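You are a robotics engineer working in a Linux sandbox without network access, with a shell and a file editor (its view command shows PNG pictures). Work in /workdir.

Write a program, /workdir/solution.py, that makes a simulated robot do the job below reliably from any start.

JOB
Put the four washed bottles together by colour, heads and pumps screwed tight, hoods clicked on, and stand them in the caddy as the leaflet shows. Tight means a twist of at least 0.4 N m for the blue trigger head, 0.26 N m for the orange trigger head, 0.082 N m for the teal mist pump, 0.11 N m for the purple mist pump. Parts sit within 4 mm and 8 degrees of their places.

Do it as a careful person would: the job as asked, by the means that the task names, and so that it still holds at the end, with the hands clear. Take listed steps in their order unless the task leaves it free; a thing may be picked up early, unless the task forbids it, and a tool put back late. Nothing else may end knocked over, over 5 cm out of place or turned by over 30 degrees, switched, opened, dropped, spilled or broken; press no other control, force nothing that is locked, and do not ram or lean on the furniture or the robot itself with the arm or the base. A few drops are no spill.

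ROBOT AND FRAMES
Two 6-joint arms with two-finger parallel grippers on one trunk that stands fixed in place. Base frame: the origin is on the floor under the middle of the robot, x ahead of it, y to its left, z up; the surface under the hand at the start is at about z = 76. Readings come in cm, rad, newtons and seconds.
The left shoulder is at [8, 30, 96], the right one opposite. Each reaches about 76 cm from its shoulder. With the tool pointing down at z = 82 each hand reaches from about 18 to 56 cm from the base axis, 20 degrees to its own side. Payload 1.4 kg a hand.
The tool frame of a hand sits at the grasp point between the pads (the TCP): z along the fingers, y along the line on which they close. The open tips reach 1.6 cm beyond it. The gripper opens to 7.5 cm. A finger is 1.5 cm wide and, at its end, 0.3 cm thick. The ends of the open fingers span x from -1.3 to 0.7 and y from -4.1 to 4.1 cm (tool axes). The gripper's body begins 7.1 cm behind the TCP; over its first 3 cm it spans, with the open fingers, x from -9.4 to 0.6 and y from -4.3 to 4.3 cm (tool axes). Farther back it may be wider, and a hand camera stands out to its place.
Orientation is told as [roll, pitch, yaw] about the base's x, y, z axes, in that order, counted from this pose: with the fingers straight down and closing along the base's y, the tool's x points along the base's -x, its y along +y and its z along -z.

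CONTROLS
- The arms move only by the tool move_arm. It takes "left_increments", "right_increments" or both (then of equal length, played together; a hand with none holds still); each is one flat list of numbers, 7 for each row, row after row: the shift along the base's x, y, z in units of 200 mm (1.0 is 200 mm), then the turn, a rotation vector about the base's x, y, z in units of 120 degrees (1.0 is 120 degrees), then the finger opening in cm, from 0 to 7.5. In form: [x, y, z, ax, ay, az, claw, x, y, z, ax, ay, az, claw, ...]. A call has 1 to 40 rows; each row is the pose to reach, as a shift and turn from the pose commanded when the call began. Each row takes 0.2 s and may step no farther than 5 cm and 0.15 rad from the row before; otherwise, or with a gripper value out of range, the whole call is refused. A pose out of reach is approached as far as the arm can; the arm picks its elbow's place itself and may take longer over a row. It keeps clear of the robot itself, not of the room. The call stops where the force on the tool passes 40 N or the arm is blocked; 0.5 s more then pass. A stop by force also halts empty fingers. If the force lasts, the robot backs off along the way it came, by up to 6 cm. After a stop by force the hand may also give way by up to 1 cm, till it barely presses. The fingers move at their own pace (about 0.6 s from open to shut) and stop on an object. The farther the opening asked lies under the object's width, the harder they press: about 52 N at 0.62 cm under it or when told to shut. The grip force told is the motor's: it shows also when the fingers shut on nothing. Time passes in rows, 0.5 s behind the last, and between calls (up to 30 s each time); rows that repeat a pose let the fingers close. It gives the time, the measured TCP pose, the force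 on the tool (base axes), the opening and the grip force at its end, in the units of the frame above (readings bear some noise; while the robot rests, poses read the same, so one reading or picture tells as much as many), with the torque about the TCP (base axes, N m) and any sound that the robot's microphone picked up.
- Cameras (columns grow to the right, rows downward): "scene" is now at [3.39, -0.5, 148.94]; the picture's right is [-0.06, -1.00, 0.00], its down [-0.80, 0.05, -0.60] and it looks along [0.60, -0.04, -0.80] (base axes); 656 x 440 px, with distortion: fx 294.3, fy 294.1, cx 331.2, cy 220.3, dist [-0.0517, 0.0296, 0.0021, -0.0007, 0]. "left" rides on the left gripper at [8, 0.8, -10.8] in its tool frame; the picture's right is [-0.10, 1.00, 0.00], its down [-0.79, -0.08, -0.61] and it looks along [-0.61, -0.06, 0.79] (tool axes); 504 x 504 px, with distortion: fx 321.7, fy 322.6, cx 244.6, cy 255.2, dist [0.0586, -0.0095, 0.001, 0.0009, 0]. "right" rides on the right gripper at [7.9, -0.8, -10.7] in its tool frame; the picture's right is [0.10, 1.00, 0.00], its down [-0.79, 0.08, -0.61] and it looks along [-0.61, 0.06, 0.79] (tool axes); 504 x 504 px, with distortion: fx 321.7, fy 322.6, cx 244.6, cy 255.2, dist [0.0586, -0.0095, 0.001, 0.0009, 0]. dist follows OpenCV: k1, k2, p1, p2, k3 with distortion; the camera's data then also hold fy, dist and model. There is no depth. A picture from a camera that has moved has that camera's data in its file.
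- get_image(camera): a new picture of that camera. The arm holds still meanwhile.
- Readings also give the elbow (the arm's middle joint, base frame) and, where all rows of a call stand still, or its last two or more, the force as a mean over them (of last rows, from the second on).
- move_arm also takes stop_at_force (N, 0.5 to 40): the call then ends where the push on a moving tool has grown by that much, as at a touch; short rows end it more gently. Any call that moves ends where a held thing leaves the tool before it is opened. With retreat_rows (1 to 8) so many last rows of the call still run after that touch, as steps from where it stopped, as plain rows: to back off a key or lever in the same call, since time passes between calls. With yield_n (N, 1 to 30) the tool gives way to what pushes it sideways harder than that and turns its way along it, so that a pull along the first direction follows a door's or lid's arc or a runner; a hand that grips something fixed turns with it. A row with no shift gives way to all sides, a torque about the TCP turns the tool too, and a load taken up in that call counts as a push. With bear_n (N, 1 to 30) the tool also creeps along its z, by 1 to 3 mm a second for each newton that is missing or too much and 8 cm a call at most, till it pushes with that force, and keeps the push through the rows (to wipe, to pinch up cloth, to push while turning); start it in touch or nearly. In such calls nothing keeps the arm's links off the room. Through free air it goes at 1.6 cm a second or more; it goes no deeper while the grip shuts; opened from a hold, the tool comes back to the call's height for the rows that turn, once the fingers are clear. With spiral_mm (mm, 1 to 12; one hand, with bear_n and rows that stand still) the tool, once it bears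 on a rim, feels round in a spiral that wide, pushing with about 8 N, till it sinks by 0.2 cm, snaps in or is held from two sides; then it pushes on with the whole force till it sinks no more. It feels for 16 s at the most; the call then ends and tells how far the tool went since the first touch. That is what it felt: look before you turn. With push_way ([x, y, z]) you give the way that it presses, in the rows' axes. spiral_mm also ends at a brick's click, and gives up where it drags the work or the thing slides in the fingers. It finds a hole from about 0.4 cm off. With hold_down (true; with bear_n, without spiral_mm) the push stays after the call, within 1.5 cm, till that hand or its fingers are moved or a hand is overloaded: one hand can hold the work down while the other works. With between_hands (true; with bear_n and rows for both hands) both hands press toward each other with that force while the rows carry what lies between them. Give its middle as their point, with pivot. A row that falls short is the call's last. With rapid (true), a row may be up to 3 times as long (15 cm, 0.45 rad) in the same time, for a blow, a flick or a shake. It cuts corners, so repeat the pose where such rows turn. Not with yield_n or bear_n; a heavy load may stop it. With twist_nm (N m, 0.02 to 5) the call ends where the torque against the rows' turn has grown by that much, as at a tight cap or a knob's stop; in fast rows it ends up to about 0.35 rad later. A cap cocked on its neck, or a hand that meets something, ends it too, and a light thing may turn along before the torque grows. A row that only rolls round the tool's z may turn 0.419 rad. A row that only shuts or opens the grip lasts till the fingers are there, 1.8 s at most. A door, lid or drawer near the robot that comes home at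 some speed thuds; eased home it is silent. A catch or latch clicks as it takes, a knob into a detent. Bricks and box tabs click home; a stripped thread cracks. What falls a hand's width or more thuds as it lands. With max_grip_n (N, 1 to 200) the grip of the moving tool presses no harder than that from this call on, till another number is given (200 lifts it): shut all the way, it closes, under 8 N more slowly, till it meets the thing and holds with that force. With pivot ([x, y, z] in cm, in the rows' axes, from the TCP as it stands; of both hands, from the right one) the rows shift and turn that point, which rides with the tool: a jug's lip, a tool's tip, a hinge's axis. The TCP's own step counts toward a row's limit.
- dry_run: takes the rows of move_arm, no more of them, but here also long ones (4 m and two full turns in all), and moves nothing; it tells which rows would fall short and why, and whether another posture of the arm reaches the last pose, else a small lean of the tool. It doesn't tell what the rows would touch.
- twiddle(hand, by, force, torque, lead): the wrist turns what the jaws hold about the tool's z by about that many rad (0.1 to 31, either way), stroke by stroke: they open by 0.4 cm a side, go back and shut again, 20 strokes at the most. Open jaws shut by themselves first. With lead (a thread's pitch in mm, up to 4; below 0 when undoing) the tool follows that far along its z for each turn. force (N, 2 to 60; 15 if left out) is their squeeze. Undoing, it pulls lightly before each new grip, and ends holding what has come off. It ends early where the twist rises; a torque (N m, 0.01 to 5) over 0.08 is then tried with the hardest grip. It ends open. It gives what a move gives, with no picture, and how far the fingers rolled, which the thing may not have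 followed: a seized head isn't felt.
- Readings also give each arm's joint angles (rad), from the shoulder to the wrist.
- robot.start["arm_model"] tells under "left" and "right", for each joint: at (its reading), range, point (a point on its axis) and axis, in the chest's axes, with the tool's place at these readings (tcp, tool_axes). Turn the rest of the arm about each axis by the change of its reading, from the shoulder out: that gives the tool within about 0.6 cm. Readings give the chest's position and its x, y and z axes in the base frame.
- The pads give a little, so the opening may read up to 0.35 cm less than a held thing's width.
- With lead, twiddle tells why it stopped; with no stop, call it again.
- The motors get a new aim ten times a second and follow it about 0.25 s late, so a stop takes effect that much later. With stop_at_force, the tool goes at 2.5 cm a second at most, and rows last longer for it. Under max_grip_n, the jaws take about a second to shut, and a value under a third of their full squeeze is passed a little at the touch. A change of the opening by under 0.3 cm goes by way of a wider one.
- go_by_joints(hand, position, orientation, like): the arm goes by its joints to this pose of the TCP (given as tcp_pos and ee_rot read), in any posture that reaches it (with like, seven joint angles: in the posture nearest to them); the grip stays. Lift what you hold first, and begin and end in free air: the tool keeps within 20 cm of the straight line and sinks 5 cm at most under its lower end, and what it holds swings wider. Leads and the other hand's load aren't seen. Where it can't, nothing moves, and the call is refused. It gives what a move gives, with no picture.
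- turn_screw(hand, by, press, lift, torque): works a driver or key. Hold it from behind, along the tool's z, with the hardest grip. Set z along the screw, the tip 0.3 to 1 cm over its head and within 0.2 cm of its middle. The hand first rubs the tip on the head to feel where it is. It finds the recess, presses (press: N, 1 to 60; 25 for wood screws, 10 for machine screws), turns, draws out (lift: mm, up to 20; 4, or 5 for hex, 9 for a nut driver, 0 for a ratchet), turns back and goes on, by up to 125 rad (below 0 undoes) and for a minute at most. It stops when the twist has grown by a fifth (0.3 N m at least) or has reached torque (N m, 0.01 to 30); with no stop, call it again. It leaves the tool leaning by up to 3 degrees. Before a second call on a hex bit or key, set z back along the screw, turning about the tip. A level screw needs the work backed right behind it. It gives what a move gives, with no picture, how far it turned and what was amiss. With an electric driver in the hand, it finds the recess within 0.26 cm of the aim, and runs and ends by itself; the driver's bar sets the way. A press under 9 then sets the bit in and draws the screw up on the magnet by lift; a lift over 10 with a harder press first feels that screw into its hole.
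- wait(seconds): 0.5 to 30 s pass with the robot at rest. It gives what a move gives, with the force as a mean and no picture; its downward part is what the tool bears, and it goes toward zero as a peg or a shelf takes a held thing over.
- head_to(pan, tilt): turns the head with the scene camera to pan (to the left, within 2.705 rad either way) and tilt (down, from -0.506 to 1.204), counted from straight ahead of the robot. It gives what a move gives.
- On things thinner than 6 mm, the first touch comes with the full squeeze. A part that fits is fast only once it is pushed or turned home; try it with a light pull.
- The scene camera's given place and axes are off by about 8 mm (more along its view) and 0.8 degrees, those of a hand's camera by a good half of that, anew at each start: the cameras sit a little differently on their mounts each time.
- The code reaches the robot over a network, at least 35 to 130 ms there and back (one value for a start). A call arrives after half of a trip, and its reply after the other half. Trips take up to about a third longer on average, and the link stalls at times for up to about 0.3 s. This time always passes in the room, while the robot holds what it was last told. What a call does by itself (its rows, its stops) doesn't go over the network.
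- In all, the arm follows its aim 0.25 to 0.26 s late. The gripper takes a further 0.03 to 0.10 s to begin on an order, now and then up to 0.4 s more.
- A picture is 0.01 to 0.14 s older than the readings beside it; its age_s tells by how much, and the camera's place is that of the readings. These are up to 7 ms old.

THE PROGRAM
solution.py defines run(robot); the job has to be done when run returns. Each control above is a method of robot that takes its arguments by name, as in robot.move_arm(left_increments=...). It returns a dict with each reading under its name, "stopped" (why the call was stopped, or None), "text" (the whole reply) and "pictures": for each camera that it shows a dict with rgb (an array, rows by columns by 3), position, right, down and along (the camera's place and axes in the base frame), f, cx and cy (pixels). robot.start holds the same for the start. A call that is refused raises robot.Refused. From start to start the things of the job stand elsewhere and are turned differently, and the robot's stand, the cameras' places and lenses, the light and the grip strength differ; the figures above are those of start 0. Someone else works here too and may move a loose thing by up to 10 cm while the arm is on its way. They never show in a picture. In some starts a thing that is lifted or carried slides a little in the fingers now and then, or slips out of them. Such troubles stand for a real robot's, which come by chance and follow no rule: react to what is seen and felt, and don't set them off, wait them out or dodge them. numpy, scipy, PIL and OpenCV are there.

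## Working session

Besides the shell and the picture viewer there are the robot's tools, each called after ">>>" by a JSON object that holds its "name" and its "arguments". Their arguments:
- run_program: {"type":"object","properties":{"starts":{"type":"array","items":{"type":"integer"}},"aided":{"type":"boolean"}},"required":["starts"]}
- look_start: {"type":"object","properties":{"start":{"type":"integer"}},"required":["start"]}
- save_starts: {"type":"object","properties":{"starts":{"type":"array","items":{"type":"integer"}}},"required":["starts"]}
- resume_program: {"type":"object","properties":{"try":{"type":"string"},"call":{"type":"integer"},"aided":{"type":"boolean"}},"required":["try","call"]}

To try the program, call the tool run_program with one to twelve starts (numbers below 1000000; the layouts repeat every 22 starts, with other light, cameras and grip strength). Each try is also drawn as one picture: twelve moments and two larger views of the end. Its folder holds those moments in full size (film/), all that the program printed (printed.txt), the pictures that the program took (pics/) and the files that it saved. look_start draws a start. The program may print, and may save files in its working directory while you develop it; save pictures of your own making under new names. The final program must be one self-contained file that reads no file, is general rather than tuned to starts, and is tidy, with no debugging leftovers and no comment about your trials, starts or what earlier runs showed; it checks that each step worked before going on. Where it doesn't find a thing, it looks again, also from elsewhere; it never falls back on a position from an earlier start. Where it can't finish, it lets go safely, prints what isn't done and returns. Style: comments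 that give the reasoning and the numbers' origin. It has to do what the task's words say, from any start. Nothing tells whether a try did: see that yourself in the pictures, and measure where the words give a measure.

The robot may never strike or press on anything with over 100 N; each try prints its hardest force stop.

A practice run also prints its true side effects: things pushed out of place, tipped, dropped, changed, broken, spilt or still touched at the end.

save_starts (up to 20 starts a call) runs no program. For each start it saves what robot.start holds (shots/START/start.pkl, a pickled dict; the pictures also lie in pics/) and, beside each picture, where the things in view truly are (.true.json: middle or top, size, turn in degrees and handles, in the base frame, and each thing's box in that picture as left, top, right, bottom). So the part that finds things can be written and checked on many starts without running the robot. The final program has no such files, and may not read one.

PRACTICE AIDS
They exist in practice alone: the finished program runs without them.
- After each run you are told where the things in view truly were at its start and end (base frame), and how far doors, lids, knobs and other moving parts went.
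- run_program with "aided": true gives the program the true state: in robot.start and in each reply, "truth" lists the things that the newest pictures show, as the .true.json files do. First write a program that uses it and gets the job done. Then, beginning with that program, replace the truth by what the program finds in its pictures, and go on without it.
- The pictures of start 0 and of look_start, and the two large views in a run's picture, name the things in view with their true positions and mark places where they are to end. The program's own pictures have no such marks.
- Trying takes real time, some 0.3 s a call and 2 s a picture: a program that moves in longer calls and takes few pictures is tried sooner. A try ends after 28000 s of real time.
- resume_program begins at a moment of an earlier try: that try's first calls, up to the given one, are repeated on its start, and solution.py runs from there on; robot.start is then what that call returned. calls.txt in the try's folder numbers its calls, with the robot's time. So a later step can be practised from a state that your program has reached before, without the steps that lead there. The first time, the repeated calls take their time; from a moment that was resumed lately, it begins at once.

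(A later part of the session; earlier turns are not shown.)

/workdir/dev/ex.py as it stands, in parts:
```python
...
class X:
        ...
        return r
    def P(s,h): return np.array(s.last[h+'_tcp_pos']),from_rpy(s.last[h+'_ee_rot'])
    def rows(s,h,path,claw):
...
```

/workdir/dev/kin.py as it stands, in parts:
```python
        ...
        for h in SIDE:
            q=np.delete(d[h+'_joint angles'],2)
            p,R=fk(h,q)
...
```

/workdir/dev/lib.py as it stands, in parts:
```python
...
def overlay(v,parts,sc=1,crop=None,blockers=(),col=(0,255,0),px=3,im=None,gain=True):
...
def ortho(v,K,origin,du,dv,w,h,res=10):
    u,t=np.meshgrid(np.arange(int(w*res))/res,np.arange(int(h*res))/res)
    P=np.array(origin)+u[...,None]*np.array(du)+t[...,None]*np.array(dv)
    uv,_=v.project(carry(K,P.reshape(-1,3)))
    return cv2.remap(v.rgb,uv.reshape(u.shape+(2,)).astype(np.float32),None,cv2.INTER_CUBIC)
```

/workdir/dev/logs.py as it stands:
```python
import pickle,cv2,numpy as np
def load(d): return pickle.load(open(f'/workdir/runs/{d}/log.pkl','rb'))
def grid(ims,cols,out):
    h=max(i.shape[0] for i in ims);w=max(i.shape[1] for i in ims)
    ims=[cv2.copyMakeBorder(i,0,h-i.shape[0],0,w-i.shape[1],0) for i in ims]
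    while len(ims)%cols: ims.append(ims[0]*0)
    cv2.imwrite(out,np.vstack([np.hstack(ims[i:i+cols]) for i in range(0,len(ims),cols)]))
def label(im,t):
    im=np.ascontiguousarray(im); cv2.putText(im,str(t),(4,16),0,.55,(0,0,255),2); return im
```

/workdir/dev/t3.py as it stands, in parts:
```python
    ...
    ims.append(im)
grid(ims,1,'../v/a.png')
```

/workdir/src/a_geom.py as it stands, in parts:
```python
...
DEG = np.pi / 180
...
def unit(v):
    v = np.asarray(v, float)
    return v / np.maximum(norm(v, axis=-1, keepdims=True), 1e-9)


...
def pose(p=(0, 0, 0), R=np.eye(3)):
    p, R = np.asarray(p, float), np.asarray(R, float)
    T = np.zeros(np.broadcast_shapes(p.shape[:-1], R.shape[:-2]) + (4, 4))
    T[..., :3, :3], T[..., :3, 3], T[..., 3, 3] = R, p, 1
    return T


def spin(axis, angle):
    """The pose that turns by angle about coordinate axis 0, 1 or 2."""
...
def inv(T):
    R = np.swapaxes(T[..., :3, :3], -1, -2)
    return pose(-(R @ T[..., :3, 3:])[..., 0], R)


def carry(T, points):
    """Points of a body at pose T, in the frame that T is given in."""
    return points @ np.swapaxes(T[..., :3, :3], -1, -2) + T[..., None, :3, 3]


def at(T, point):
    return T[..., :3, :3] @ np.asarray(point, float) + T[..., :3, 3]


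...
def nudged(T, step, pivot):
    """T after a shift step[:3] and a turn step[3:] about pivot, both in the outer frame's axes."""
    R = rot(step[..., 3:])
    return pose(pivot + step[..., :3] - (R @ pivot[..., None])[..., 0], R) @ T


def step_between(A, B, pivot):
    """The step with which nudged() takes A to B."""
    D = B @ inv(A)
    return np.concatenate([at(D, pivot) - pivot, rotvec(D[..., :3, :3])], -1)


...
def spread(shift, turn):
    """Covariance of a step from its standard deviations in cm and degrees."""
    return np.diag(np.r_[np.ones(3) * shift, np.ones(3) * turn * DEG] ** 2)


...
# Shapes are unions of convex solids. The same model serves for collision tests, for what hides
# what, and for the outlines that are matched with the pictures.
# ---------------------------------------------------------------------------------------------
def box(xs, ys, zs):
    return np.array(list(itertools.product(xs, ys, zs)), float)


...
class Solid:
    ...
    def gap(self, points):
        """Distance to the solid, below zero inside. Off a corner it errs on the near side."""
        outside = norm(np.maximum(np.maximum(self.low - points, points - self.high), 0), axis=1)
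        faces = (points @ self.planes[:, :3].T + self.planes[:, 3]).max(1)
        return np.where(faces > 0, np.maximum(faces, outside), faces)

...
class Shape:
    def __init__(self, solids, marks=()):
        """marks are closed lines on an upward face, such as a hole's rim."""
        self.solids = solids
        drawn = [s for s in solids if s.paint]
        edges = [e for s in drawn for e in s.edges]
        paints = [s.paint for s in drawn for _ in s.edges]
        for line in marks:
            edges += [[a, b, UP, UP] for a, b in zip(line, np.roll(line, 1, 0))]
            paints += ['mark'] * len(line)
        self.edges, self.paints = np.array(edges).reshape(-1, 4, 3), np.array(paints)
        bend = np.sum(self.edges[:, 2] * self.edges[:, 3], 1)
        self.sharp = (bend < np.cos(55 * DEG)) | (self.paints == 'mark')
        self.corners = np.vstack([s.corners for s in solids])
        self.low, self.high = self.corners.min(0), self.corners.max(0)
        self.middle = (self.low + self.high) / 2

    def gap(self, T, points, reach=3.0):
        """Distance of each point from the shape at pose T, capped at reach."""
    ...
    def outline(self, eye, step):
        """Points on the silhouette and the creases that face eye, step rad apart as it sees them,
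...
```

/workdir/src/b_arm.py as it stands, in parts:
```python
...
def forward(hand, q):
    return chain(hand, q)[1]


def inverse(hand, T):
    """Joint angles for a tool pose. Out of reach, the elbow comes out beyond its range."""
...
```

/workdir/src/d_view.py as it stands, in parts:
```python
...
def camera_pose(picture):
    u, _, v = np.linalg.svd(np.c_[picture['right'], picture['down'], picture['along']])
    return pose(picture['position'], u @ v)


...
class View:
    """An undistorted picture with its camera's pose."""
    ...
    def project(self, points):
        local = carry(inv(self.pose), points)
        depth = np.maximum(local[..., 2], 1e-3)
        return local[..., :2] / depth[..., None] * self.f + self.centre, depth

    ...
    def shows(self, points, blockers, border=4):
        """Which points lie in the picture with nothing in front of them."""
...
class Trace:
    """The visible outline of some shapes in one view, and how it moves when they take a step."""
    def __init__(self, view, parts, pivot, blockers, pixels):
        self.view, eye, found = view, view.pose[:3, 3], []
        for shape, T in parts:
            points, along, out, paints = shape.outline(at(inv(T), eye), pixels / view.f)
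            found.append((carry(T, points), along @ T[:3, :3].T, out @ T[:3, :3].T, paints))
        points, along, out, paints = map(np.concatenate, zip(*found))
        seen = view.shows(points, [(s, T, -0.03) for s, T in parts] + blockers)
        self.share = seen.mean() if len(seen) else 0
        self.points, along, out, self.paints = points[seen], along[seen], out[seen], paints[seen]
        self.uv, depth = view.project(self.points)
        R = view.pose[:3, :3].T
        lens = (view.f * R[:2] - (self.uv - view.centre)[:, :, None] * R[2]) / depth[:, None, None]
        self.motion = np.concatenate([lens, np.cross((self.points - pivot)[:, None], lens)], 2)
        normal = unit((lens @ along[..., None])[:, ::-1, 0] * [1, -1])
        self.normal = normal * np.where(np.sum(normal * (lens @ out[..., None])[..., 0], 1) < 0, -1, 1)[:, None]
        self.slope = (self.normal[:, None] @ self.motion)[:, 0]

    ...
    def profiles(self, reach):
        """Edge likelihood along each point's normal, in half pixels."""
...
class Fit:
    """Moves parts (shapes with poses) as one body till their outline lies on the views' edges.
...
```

View /workdir/v/a.png

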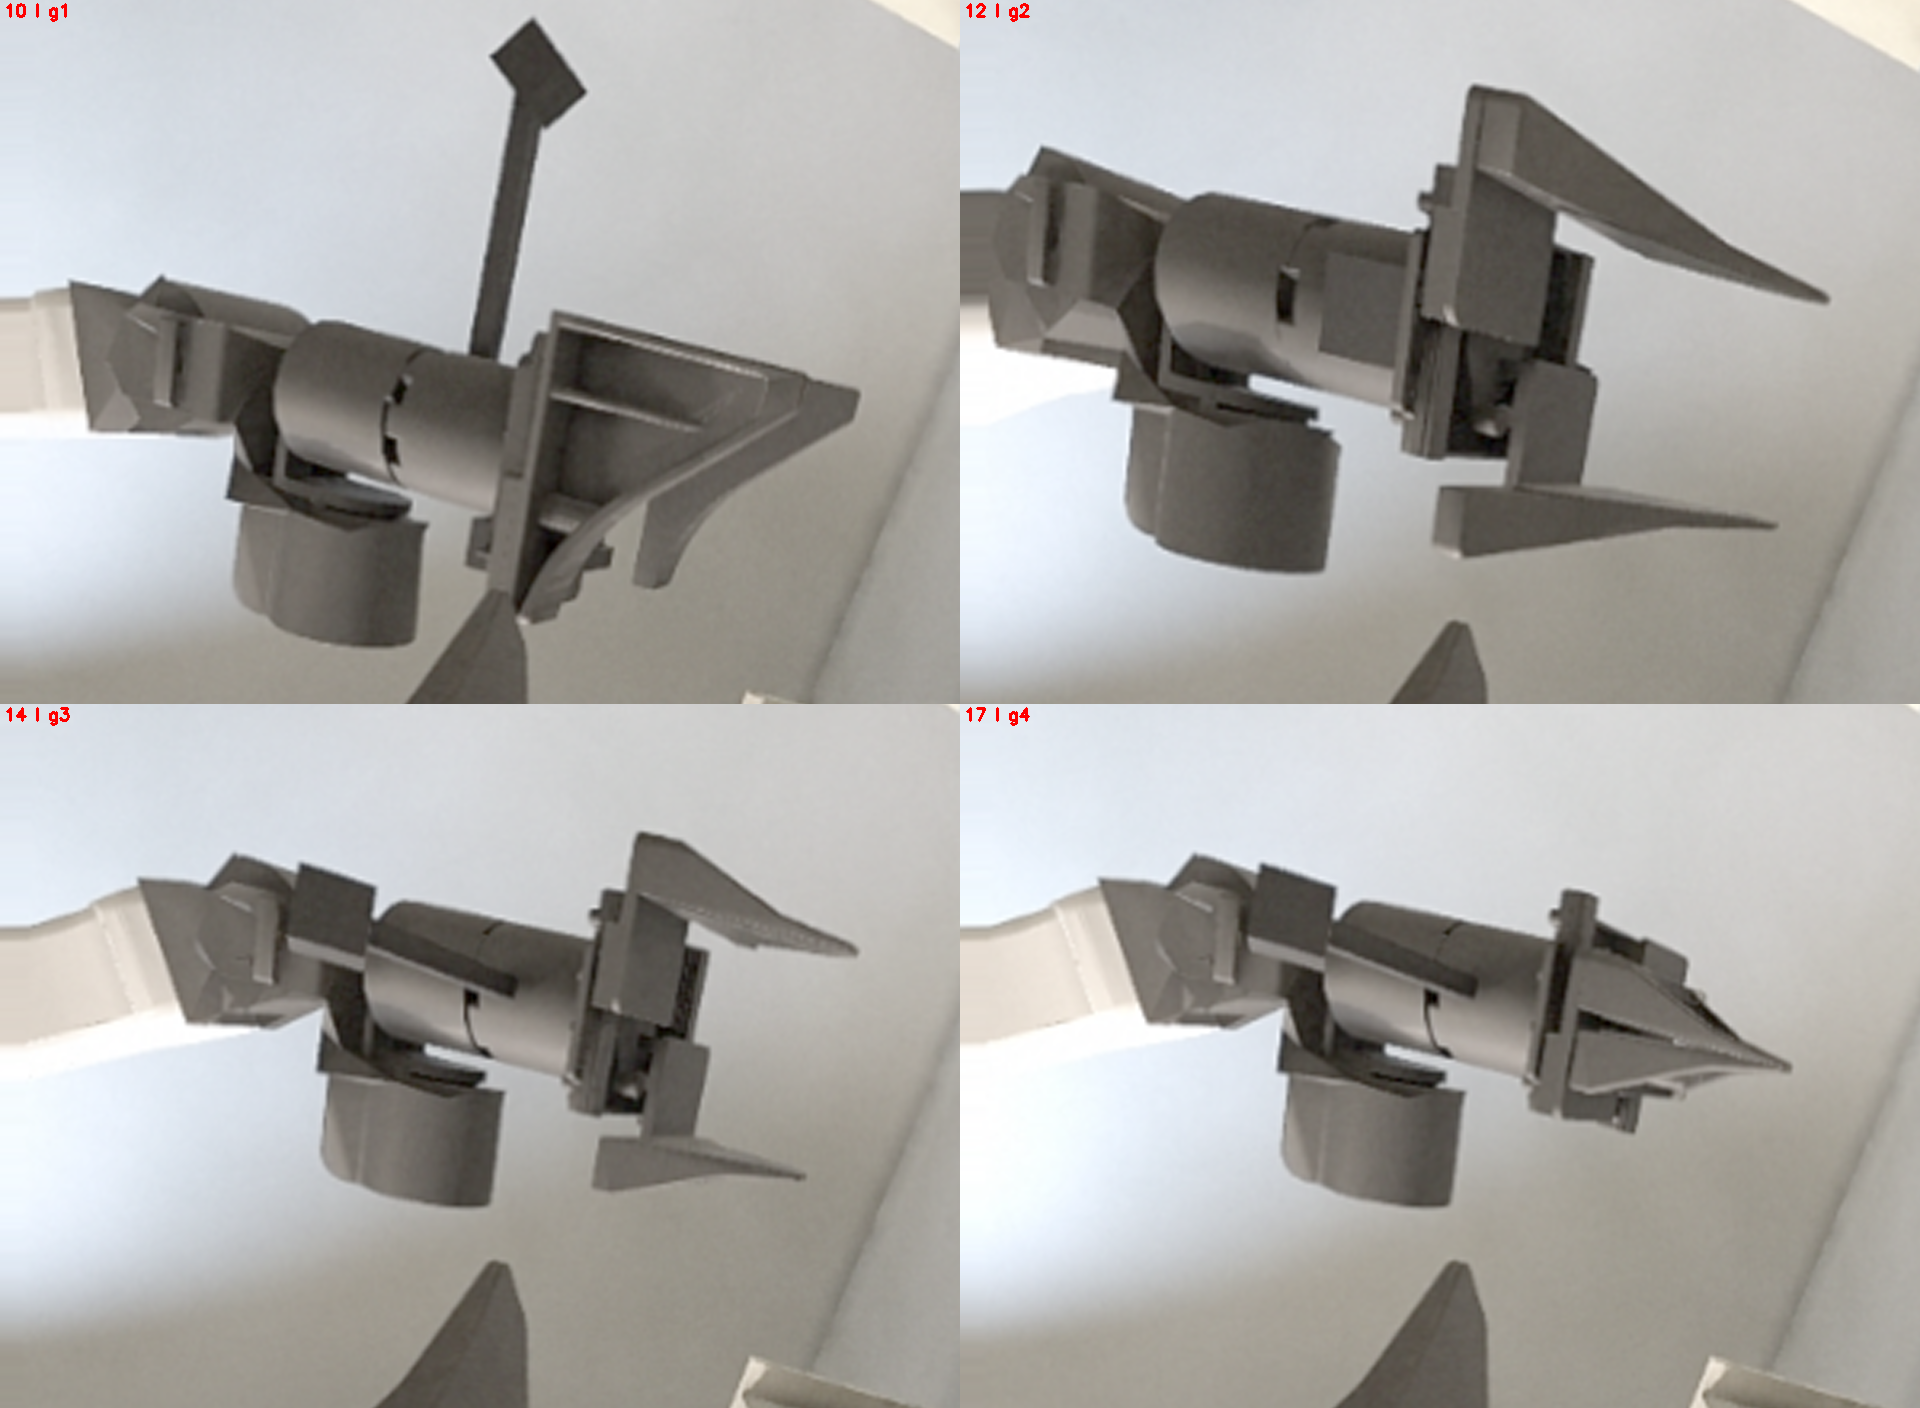

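```bash
cd /workdir/dev; cat > t2.py <<'E'
from lib import *
def toolpose(s,h): return pose(s[h+'_tcp_pos'],Rotation.from_euler('xyz',s[h+'_ee_rot']).as_matrix())@TOOL_DOWN
L=load('005_start0')
ims=[]
def gridded(v,T,o,du,dv,w,h,res,a0,b0,sa,sb):
    im=ortho(v,T,o,du,dv,w,h,res).clip(0,255); im=(255*(im/255)**.55).astype(np.uint8)[...,::-1].copy()
    for k in range(0,w+1,2): cv2.line(im,(k*res,0),(k*res,h*res),(0,0,255),1); cv2.putText(im,str(a0+sa*k),(k*res+2,12),0,.45,(0,255,255),1)
    for k in range(0,h+1,2): cv2.line(im,(0,k*res),(w*res,k*res),(0,0,255),1); cv2.putText(im,str(b0+sb*k),(2,k*res-2),0,.45,(0,255,255),1)
    return im
l=L[10]; v=View(l['pic'],camera_pose(l['pic'])); T=toolpose(l['state'],'right'); print(at(inv(T),v.pose[:3,3]))
ims.append(gridded(v,T,[12,4,-28],[0,0,1],[-1,0,0],32,28,28,-28,12,1,-1))
ims.append(gridded(v,T,[12,0,-28],[0,0,1],[-1,0,0],32,28,28,-28,12,1,-1))
for i in (14,17):
    l=L[i]; v=View(l['pic'],camera_pose(l['pic'])); T=toolpose(l['state'],'right'); print(at(inv(T),v.pose[:3,3]))
    ims.append(gridded(v,T,[0,-10,-28],[0,0,1],[0,1,0],32,22,28,-28,-10,1,1))
grid(ims,2,'../v/a.png')
for s in range(22):
    d=pickle.load(open(f'../shots/{s}/start.pkl','rb'))
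    out=[]
    for h in SIDE:
        T=toolpose(d,h); M=inv(T)@camera_pose(d['pictures'][h]); out+=[M[:3,3],M[:3,2],d['pictures'][h]['cx'],d['pictures'][h]['cy']]
        q=np.delete(d[h+'_joint angles'],2); assert abs(forward(h,q)-T).max()<.2 and abs(inverse(h,T)-q).max()<.02,(forward(h,q)-T,inverse(h,T)-q)
    if s<6: print(*out)
E
python t2.py
```

```text
[-1.37 36.59  9.23]
[36.41  1.74  9.33]
[36.35  1.74  9.4 ]
[  8.04   0.7  -10.75] [-0.61 -0.06  0.79] 244.6 255.2 [  8.04  -0.8  -10.7 ] [-0.61  0.06  0.79] 244.6 255.2
[  8.06   0.78 -10.7 ] [-0.61 -0.06  0.79] 244.6 255.2 [  8.09  -0.82 -10.79] [-0.61  0.06  0.79] 244.6 255.2
[  7.92   0.82 -10.72] [-0.61 -0.06  0.79] 244.6 255.2 [  7.93  -0.74 -10.76] [-0.61  0.06  0.79] 244.6 255.2
[  7.95   0.92 -10.7 ] [-0.61 -0.06  0.79] 244.6 255.2 [  7.92  -0.64 -10.75] [-0.61  0.06  0.79] 244.6 255.2
[  7.89   0.83 -10.72] [-0.61 -0.06  0.79] 244.6 255.2 [  7.88  -0.72 -10.74] [-0.61  0.06  0.79] 244.6 255.2
[  8.04   0.71 -10.72] [-0.61 -0.06  0.79] 244.6 255.2 [  8.08  -0.84 -10.77] [-0.61  0.06  0.79] 244.6 255.2
```

View /workdir/v/a.png

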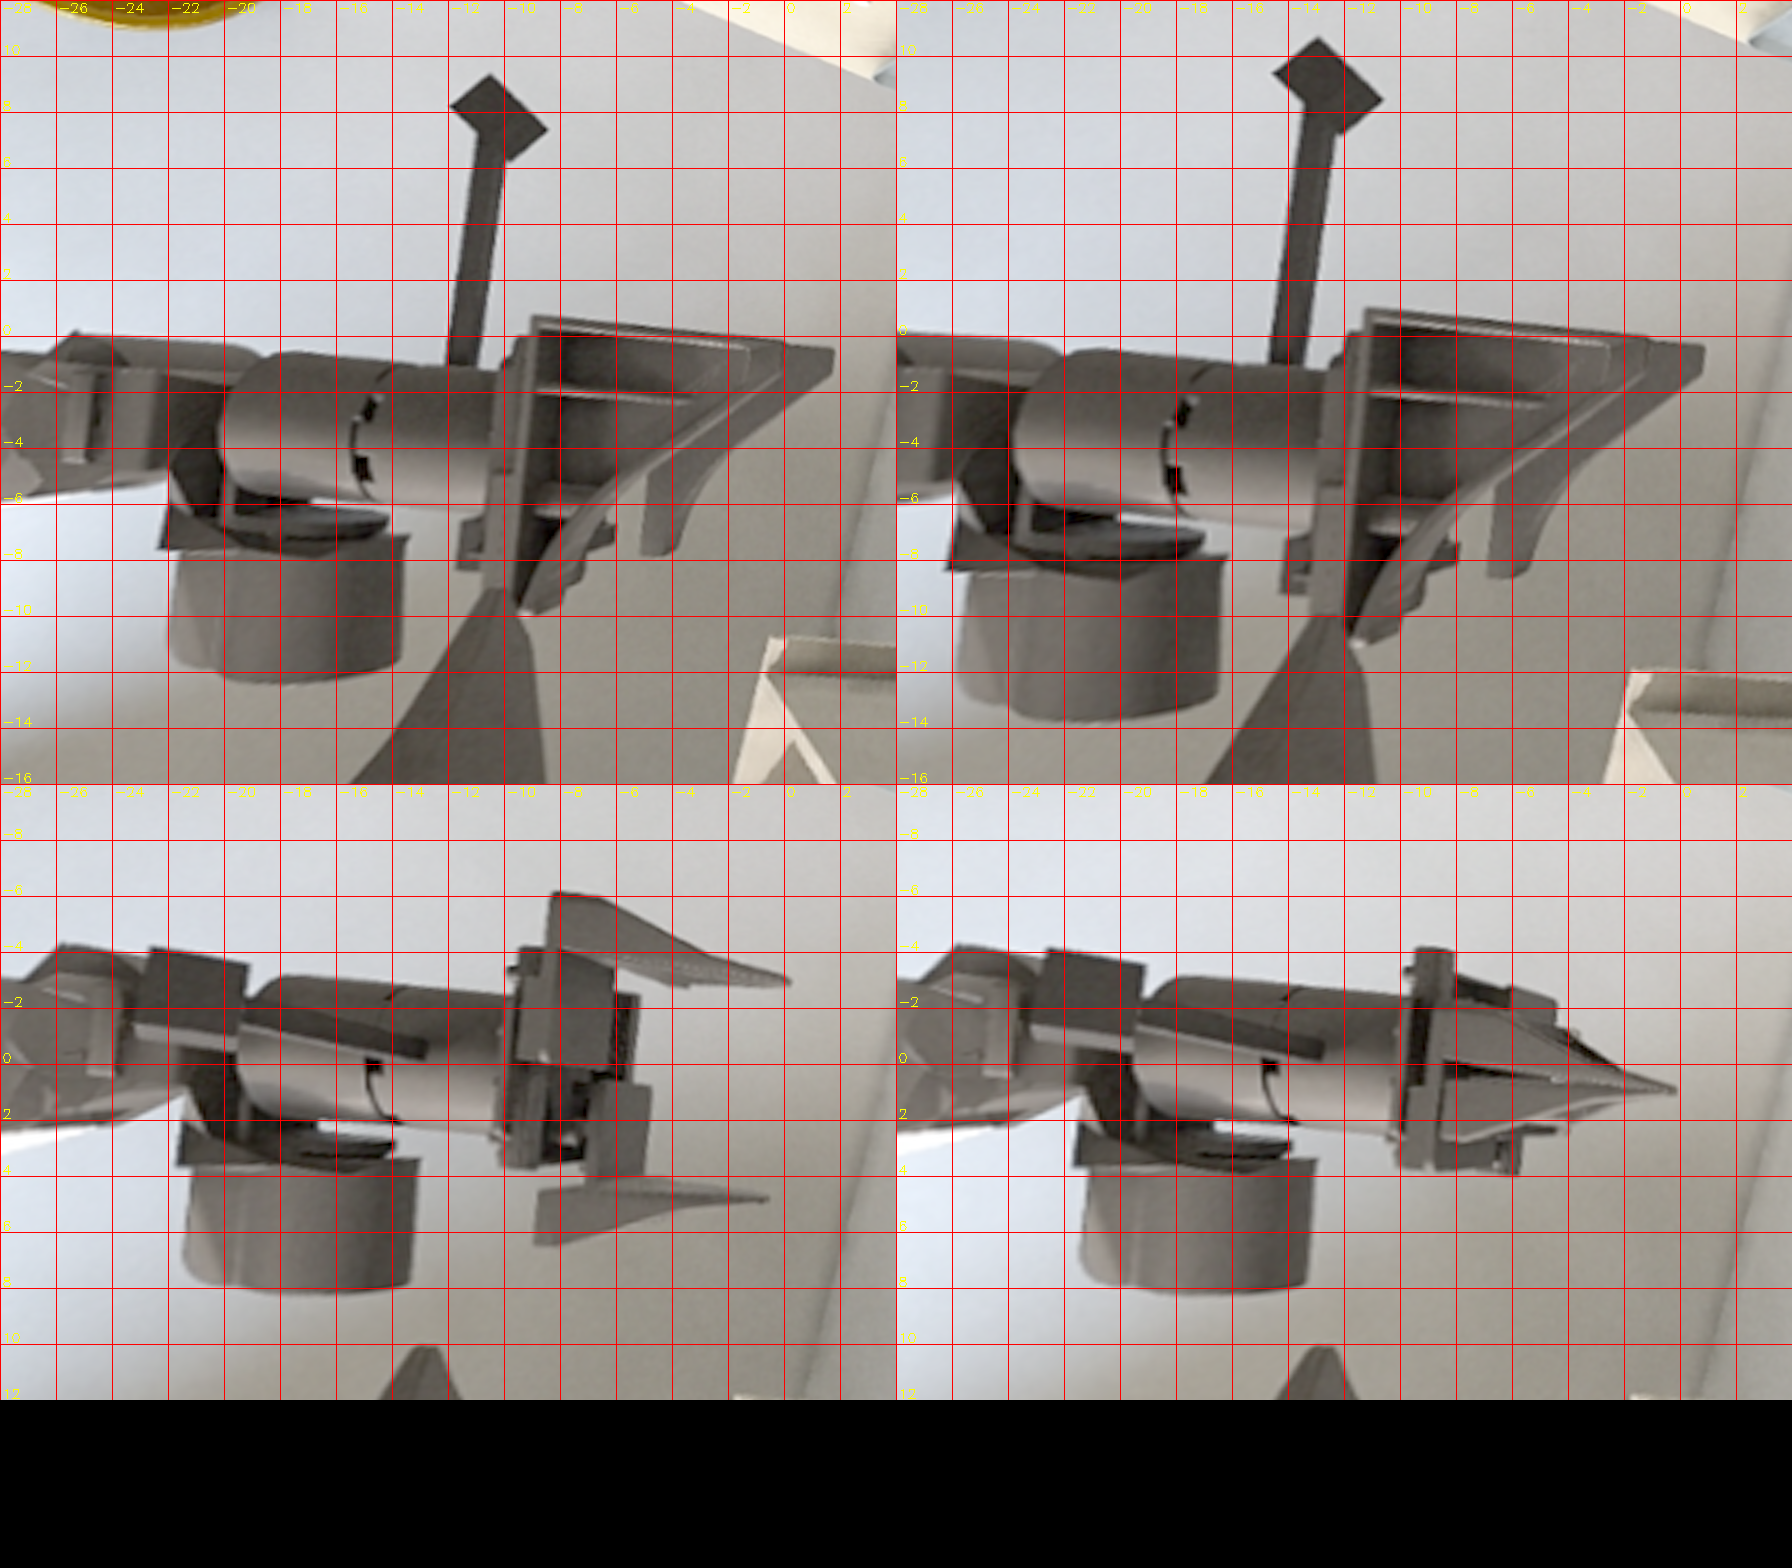

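```bash
cd /workdir; python - <<'E'
import re
p='src/a_geom.py'; s=open(p).read()
old=s[s.index("        drawn = [s for s in solids if s.paint]"):s.index("        for line in marks:")]
new='''        edges, paints = [], []
        for solid in filter(lambda s: s.paint, solids):
            # Where two solids of one paint butt, nothing shows.
            a, b, n1, n2 = np.array(solid.edges).transpose(1, 0, 2)
            shown = np.ones(len(a), bool)
            for other in solids:
                if other is not solid and other.paint == solid.paint:
                    for way in (1, -1):
                        shown &= other.gap((a + b) / 2 + 0.03 * way * unit(n1 - n2)) > -0.005
            edges += list(itertools.compress(solid.edges, shown))
            paints += [solid.paint] * shown.sum()
'''
s=s.replace(old,new); open(p,'w').write(s)
E
cd dev; cat >> lib.py <<'E'
def toolpose(s,h): return pose(s[h+'_tcp_pos'],Rotation.from_euler('xyz',s[h+'_ee_rot']).as_matrix())@TOOL_DOWN
def thing_pose(o):
    return pose(o['centre'])@spin(2,o['yaw']*DEG)
E
cat > ba.py <<'E'
from lib import *
from scipy.spatial import cKDTree
def bundle(build,P,free,groups,rounds=4,reach=2.5,sig=.15,verbose=True):
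    """build(P)->model; group: dict(views=[(view, parts_fn(model), blockers_fn)], move, pivot, cover). parts are moved by group['move']"""
    P=dict(P); P0=dict(P)
    for it in range(rounds):
        model=build(P); mods=[build({**P,k:P[k]+.04}) for k in free]; n=len(free)
        H=np.eye(n)/1.0**2; g=np.array([P0[k]-P[k] for k in free])/1.0**2; back=[]; allr=[]
        for G in groups:
            A=[];B=[];r=[];w=[]
            here=at(G['move'],G['pivot'])
            for v,pf,bl in G['views']:
                parts=[(s,G['move']@T) for s,T in pf(model)]
                t=Trace(v,parts,here,bl,3)
                if len(t.uv)<8: continue
                off,lik=t.profiles(reach+1); pull=lik*np.exp(-.5*(off/(reach/2))**2); tot=pull.sum(1)+1e-9
                rr=pull@off/tot
                pull=lik*np.exp(-.5*((off-rr[:,None])/.8)**2); tot=pull.sum(1)+1e-9; rr=pull@off/tot
                ww=(tot/(tot+.6))**2/(1+(rr/(reach/3))**2)
                def dist(m):
                    pts=[];nn=[]
                    for s,T in pf(m):
                        T=G['move']@T; p,al,out,_=s.outline(at(inv(T),v.pose[:3,3]),.7/v.f); pts.append(carry(T,p)); nn.append(al@T[:3,:3].T)
                    pts=np.vstack(pts); nn=np.vstack(nn)
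                    f=lambda a:(a[:,:,None]*a[:,None]).reshape(-1,9)*.15
                    d,i=cKDTree(np.c_[pts,f(nn)]).query(np.c_[t.points,f(t.along)])
                    uv=v.project(pts[i])[0]; d2=v.project(pts[i]+.01*nn[i])[0]-uv; nrm=unit(d2[:,::-1]*[1,-1]); nrm*=np.sign(np.sum(nrm*t.normal,1))[:,None]
                    return np.sum((uv-t.uv)*nrm,1),d
                d0,_=dist(model); J=[]
                for m in mods:
                    d,dd=dist(m); J.append(np.where(dd<.2,d-d0,0)/.04)
                A.append(np.array(J).T.reshape(len(rr),n)); B.append(t.slope); r.append(rr); w.append(ww*.3)
            if not A: back.append(None); continue
            A,B,r,w=np.vstack(A),np.vstack(B),np.concatenate(r),np.concatenate(w); pr=np.linalg.inv(G['cover'])
            C=np.linalg.inv(B.T*w@B+pr); AB=A.T*w@B; b=B.T@(w*r)-pr@step_between(np.eye(4),G['move'],G['pivot'])
            H+=A.T*w@A-AB@C@AB.T; g+=A.T@(w*r)-AB@C@b; back.append((C,AB,b,here)); allr.append((np.sum(w*r*r),w.sum(),len(w)))
        d=np.linalg.solve(H+np.eye(n)/sig**2,g)
        for k,x in zip(free,d): P[k]=round(float(P[k]+x),3)
        for G,b in zip(groups,back):
            if b: G['move']=nudged(G['move'],b[0]@(b[2]-b[1].T@d),b[3])
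        a=np.sum(allr,0)
        if verbose: print('rms',round(np.sqrt(a[0]/a[1]),3),'sup',round(a[1]/.3/a[2],3),'maxstep',abs(d).max().round(3) if n else 0)
    if verbose: print(' '.join(f'{k}={P[k]}±{s:.2f}' for k,s in zip(free,np.sqrt(np.diag(np.linalg.inv(H))))))
    return P
E
sed -i 's/self.points, along, out, self.paints = points\[seen\], along\[seen\], out\[seen\], paints\[seen\]/self.points, self.along, out, self.paints = points[seen], along[seen], out[seen], paints[seen]/; s/normal = unit((lens @ along\[..., None\])/normal = unit((lens @ self.along[..., None])/' ../src/d_view.py
cat > fing.py <<'E'
from ba import *
# sections: z, xlow, xhigh, yin_low, yin_high, yout
P=dict(z0=1.6,l0=-.5,h0=.45,o0=.25, l1=-1.6,h1=.6,o1=.55,i1=0, l2=-3.6,h2=.6,o2=1.1,i2=0,j2=0, l3=-6.3,h3=.6,o3=2.1,i3=.2,j3=.2, l4=-9.4,h4=.6,o4=2.3,i4=.3,j4=.3,z4=-7.3)
def build(P):
    g=lambda k,d=0:P.get(k,d)
    Z=[P['z0'],-.4,-2.8,-5.6,P['z4']]
    sec=[np.array([[g(f'l{k}'),g(f'i{k}'),z],[g(f'h{k}'),g(f'j{k}'),z],[g(f'h{k}'),g(f'o{k}'),z],[g(f'l{k}'),g(f'o{k}'),z]]) for k,z in enumerate(Z)]
    return [Shape([Solid(np.vstack(sec[k:k+2])*[1,s,1],'dark') for k in range(4)]) for s in (1,-1)]
def fingers(op): return lambda m:[(m[0],pose([0,op/2,0])),(m[1],pose([0,-op/2,0]))]
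MOUNT={}
d=[pickle.load(open(f'../shots/{s}/start.pkl','rb')) for s in range(22)]
for h in SIDE:
    Ms=np.array([inv(toolpose(x,h))@camera_pose(x['pictures'][h]) for x in d]); MOUNT[h]=pose(Ms[:,:3,3].mean(0),Rotation.from_matrix(Ms[:,:3,:3]).mean().as_matrix())
palm=[(Shape([Solid(box((-9.4,.7),(-9,9),(-9,-6.6)))]),np.eye(4),0)]
groups=[]
for s in [2,7,12,13,15,20]:
    L=load(f'009_start{s}')
    for h in SIDE:
        vs=[(View(l['pic'],MOUNT[h]),fingers(l['state'][h+'_opening']),palm) for l in L if l['cam']==h and l['tag'] in('open','shut','half')]
        groups.append(dict(views=vs,move=np.eye(4),pivot=MOUNT[h][:3,3],cover=spread(.3,.5)))
if __name__=='__main__':
    print(MOUNT); m=build(P); ims=[]
    for G in groups:
        v,pf,bl=G['views'][0]
        f=Fit([v],pf(m),G['pivot'],G['cover'],bl); G['move']=f.move; print(step_between(np.eye(4),f.move,G['pivot'])*[1,1,1,57,57,57],f.support)
    for G in groups[2:4]:
        for v,pf,bl in G['views']:
            v.rgb=255*(v.rgb/255)**.55
            ims.append(overlay(v,[(s,G['move']@T) for s,T in pf(m)],2,(0,170,504,260),bl,gain=False))
    grid(ims,2,'../v/a.png')
E
python fing.py
```

```text
{'left': array([[ -0.1 ,  -0.79,  -0.61,   7.97],
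       [  1.  ,  -0.08,  -0.06,   0.79],
       [  0.  ,  -0.61,   0.79, -10.71],
       [  0.  ,   0.  ,   0.  ,   1.  ]]), 'right': array([[  0.1 ,  -0.79,  -0.61,   7.95],
       [  1.  ,   0.08,   0.06,  -0.79],
       [  0.  ,  -0.61,   0.79, -10.74],
       [  0.  ,   0.  ,   0.  ,   1.  ]])}
[-0.11 -0.33  1.06  0.13 -1.49  0.3 ] 0.6941747572815534
[ 0.14 -0.23  0.91  0.26 -0.88 -0.27] 0.5575221238938053
[ 0.87  0.28  0.53  0.43 -1.19 -0.06] 0.6033755274261603
[ 0.93 -0.4   0.19  0.55 -1.01  0.14] 0.5435684647302904
[ 0.38  0.17  1.26 -0.15 -0.88 -0.26] 0.5061224489795918
[ 0.44  0.08 -0.18  0.14 -1.46  0.14] 0.5869565217391305
[ 0.04 -0.45  1.08  0.17 -0.75  0.19] 0.5341880341880342
[-0.25  0.18  1.19  0.21 -0.95  0.58] 0.5109170305676856
[ 0.05  0.1   0.05  0.27 -1.76 -0.03] 0.6666666666666666
[ 1.13 -0.11  0.17  0.04 -1.17  0.02] 0.6041666666666666
[-0.03 -0.22  0.77  0.36 -1.35  0.59] 0.6666666666666666
[ 0.87  0.29  0.33  0.06 -0.68 -0.15] 0.5684647302904564
```

View /workdir/v/a.png

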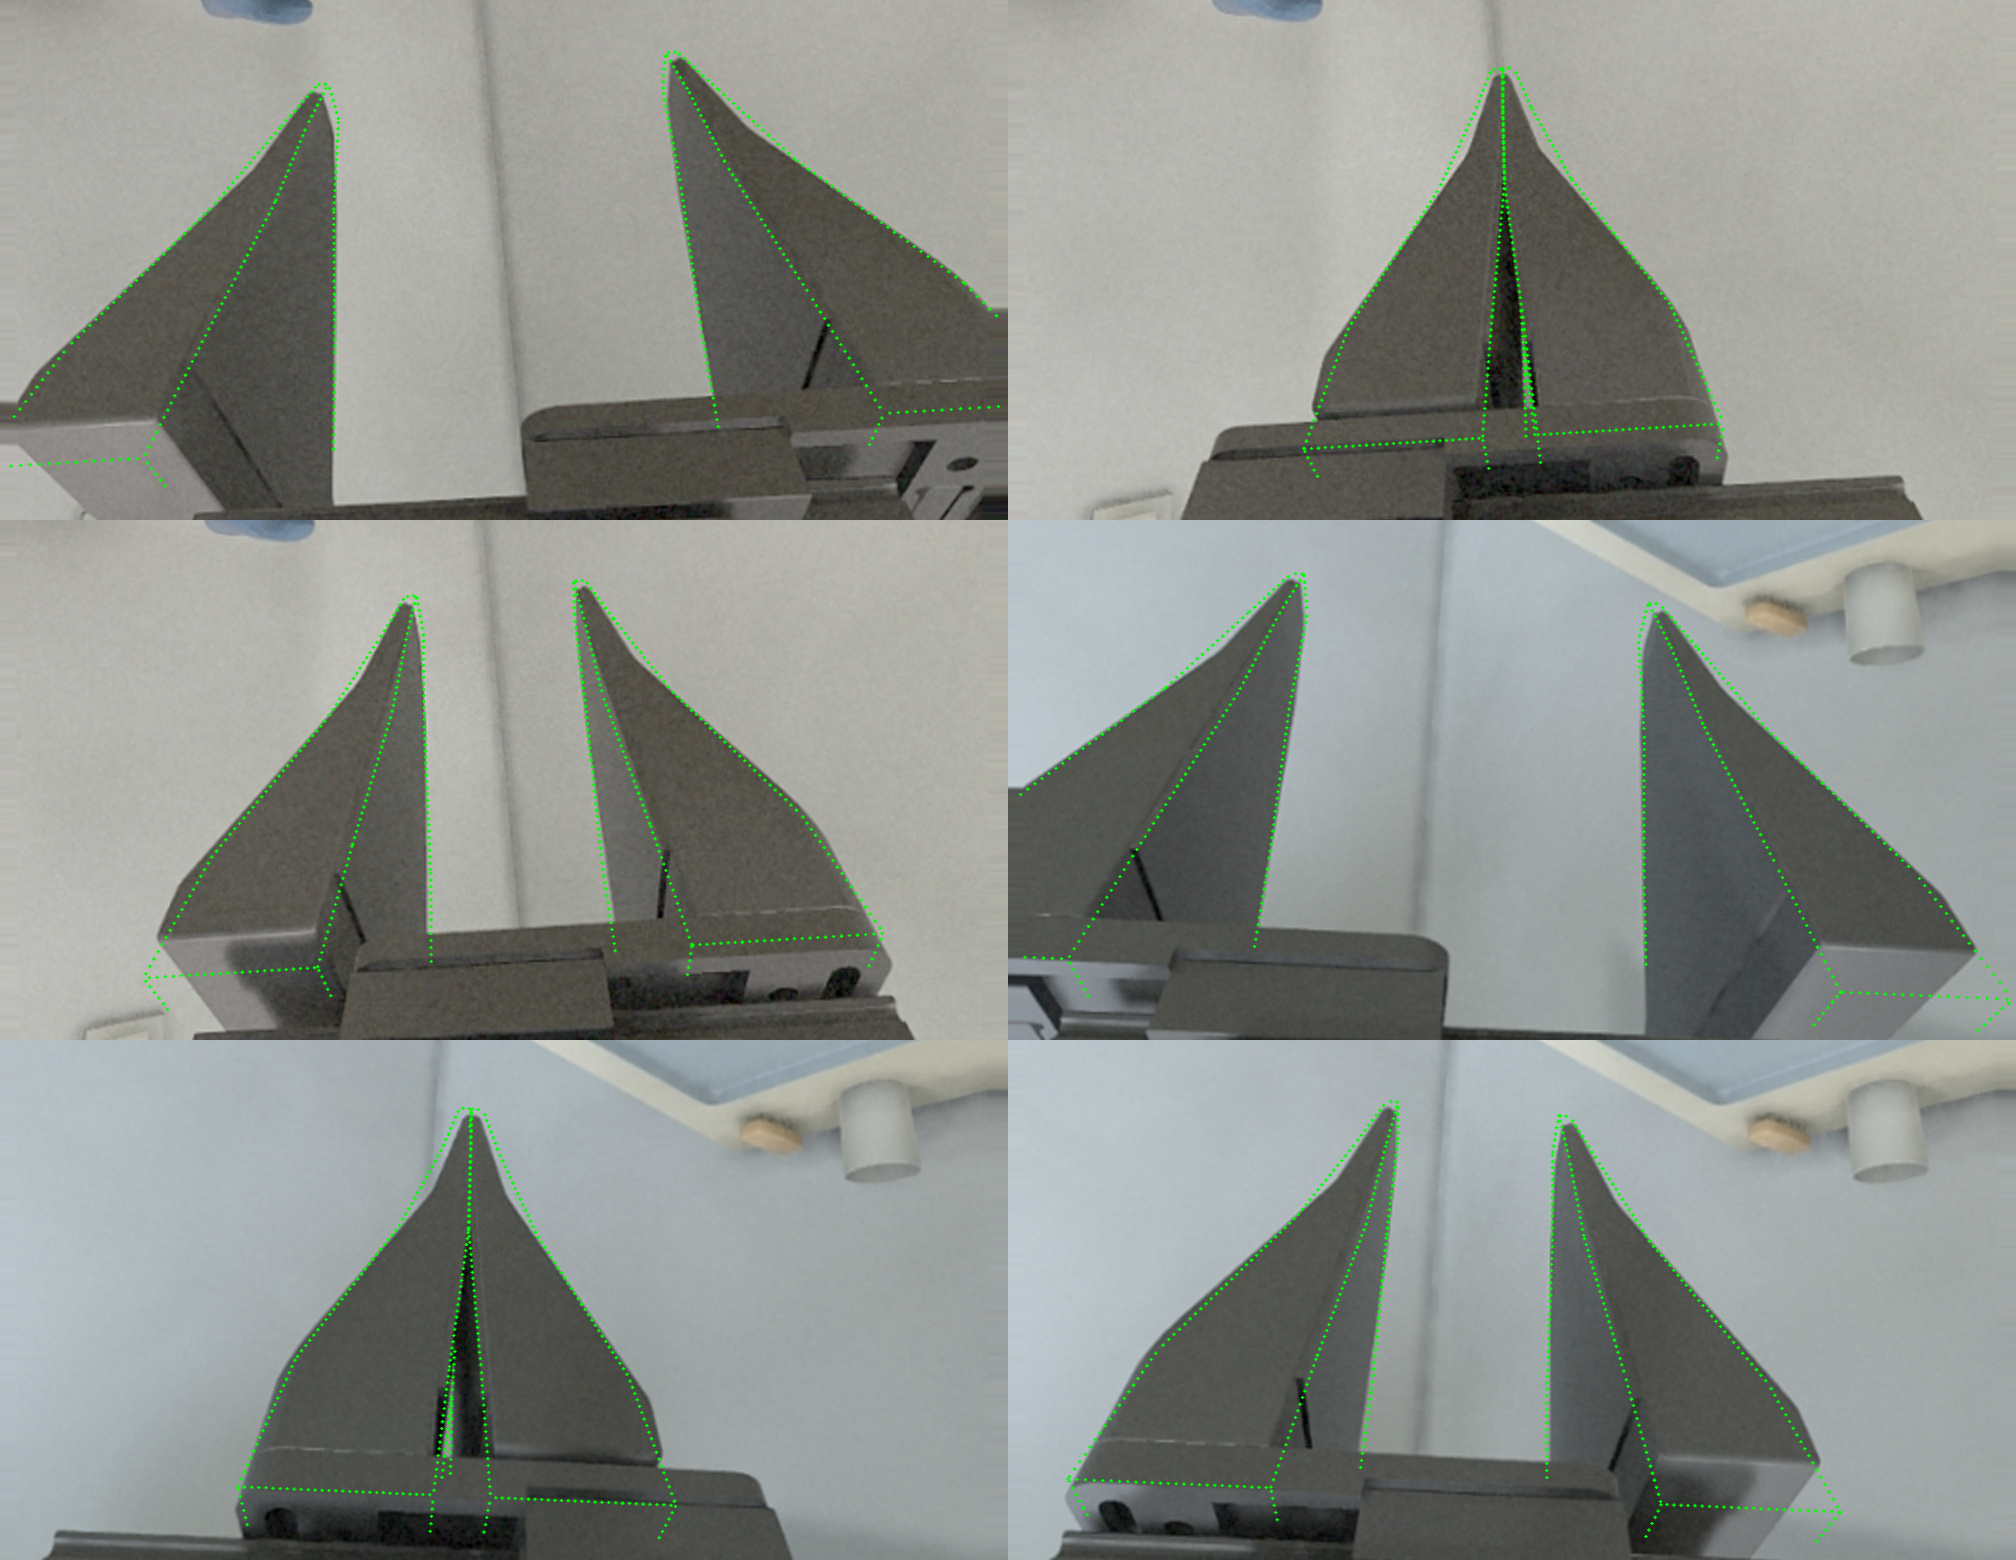

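```bash
cd /workdir/dev; cat > fing2.py <<'E'
from fing import *
P=dict(z0=1.5,l0=-.5,h0=.45,o0=.15,i0=0.0, z1=-1.0,h1=.6,o1=.45, z2=-5.4,l2=-5.5,h2=.6,o2=1.95,i2=.1, z3=-6.4,h3=.6,o3=2.05)
def build(P):
    g=P.get
    def sec(k):
        z=g(f'z{k}'); t=(z-g('z0'))/(g('z2')-g('z0')); l=g('l0')+t*(g('l2')-g('l0')); i=g('i0')+t*(g('i2')-g('i0'))
        return np.array([[l,i,z],[g(f'h{k}'),i,z],[g(f'h{k}'),g(f'o{k}'),z],[l,g(f'o{k}'),z]])
    S=[sec(k) for k in range(4)]
    out=[Shape([Solid(np.vstack(S[0:2])*[1,s,1],'dark'),Solid(np.vstack(S[1:4])*[1,s,1],'dark')]) for s in (1,-1)]
    for o in out: o.sharp[:]=False
    return out
palm[:]=[(Shape([Solid(box((-9.4,1.5),(-9,9),(-9,-6.0)))]),np.eye(4),0)]
m=build(P)
for s in range(22):
    if s in [2,7,12,13,15,20]: continue
    for h in SIDE: groups.append(dict(views=[(View(d[s]['pictures'][h],MOUNT[h]),fingers(d[s][h+'_opening']),palm)],move=np.eye(4),pivot=MOUNT[h][:3,3],cover=spread(.3,.5)))
def refit(m):
    for G in groups:
        v,pf,bl=G['views'][0]
        f=Fit([v],pf(m),G['pivot'],G['cover'],bl); G['move']=f.move; G['sup']=f.support
refit(m)
P=bundle(build,P,list(P),groups[:12],5,4,verbose=True)
refit(build(P))
P=bundle(build,P,list(P),groups,6,2.5)
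S=np.array([step_between(np.eye(4),G['move'],G['pivot'])*[1,1,1,57,57,57] for G in groups]); print(S.mean(0),S.std(0),np.array([G['sup'] for G in groups]))
print(P)
m=build(P); ims=[]
for G in groups[2:4]:
    for v,pf,bl in G['views']:
        v.rgb=255*(v.rgb/255)**.55
        ims.append(overlay(v,[(s,G['move']@T) for s,T in pf(m)],1.6,(0,170,504,260),bl,gain=False))
grid(ims,2,'../v/a.png')
E
time python fing2.py
```

```text
rms 0.887 sup 0.355 maxstep 0.47
rms 0.733 sup 0.421 maxstep 0.164
rms 0.596 sup 0.471 maxstep 0.074
rms 0.554 sup 0.488 maxstep 0.031
rms 0.547 sup 0.493 maxstep 0.053
z0=1.461±0.09 l0=-0.604±0.10 h0=0.738±0.09 o0=0.196±0.01 i0=-0.019±0.01 z1=-1.374±0.10 h1=0.864±0.09 o1=0.632±0.01 z2=-4.842±0.09 l2=-5.691±0.11 h2=0.879±0.09 o2=2.069±0.01 i2=0.142±0.01 z3=-5.792±0.11 h3=0.688±0.10 o3=2.049±0.03
rms 0.388 sup 0.487 maxstep 0.091
rms 0.382 sup 0.491 maxstep 0.058
rms 0.382 sup 0.492 maxstep 0.042
rms 0.382 sup 0.493 maxstep 0.036
rms 0.381 sup 0.494 maxstep 0.023
rms 0.381 sup 0.495 maxstep 0.021
z0=1.395±0.05 l0=-0.604±0.06 h0=0.675±0.05 o0=0.217±0.01 i0=-0.027±0.01 z1=-1.42±0.06 h1=0.803±0.05 o1=0.627±0.01 z2=-5.066±0.05 l2=-5.961±0.07 h2=0.82±0.05 o2=2.13±0.01 i2=0.158±0.01 z3=-5.822±0.08 h3=0.559±0.07 o3=2.069±0.03
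[-0.   -0.05 -0.    0.03  0.    0.05] [0.35 0.3  0.47 0.23 0.17 0.2 ] [0.95 0.93 0.94 0.97 0.93 1.   0.93 0.93 1.   0.97 0.97 0.93 0.94 0.94 0.98 0.94 0.98 0.95 0.97 0.94 0.97 0.96 0.98 0.99 0.92 0.96 0.95 0.98 0.92 0.94 0.93 0.97 0.99
 0.94 0.93 0.92 0.97 0.97 0.9  0.95 0.91 0.89 1.   0.87]
{'z0': 1.395, 'l0': -0.604, 'h0': 0.675, 'o0': 0.217, 'i0': -0.027, 'z1': -1.42, 'h1': 0.803, 'o1': 0.627, 'z2': -5.066, 'l2': -5.961, 'h2': 0.82, 'o2': 2.13, 'i2': 0.158, 'z3': -5.822, 'h3': 0.559, 'o3': 2.069}
real	0m13.927s
user	0m13.071s
sys	0m0.852s
```

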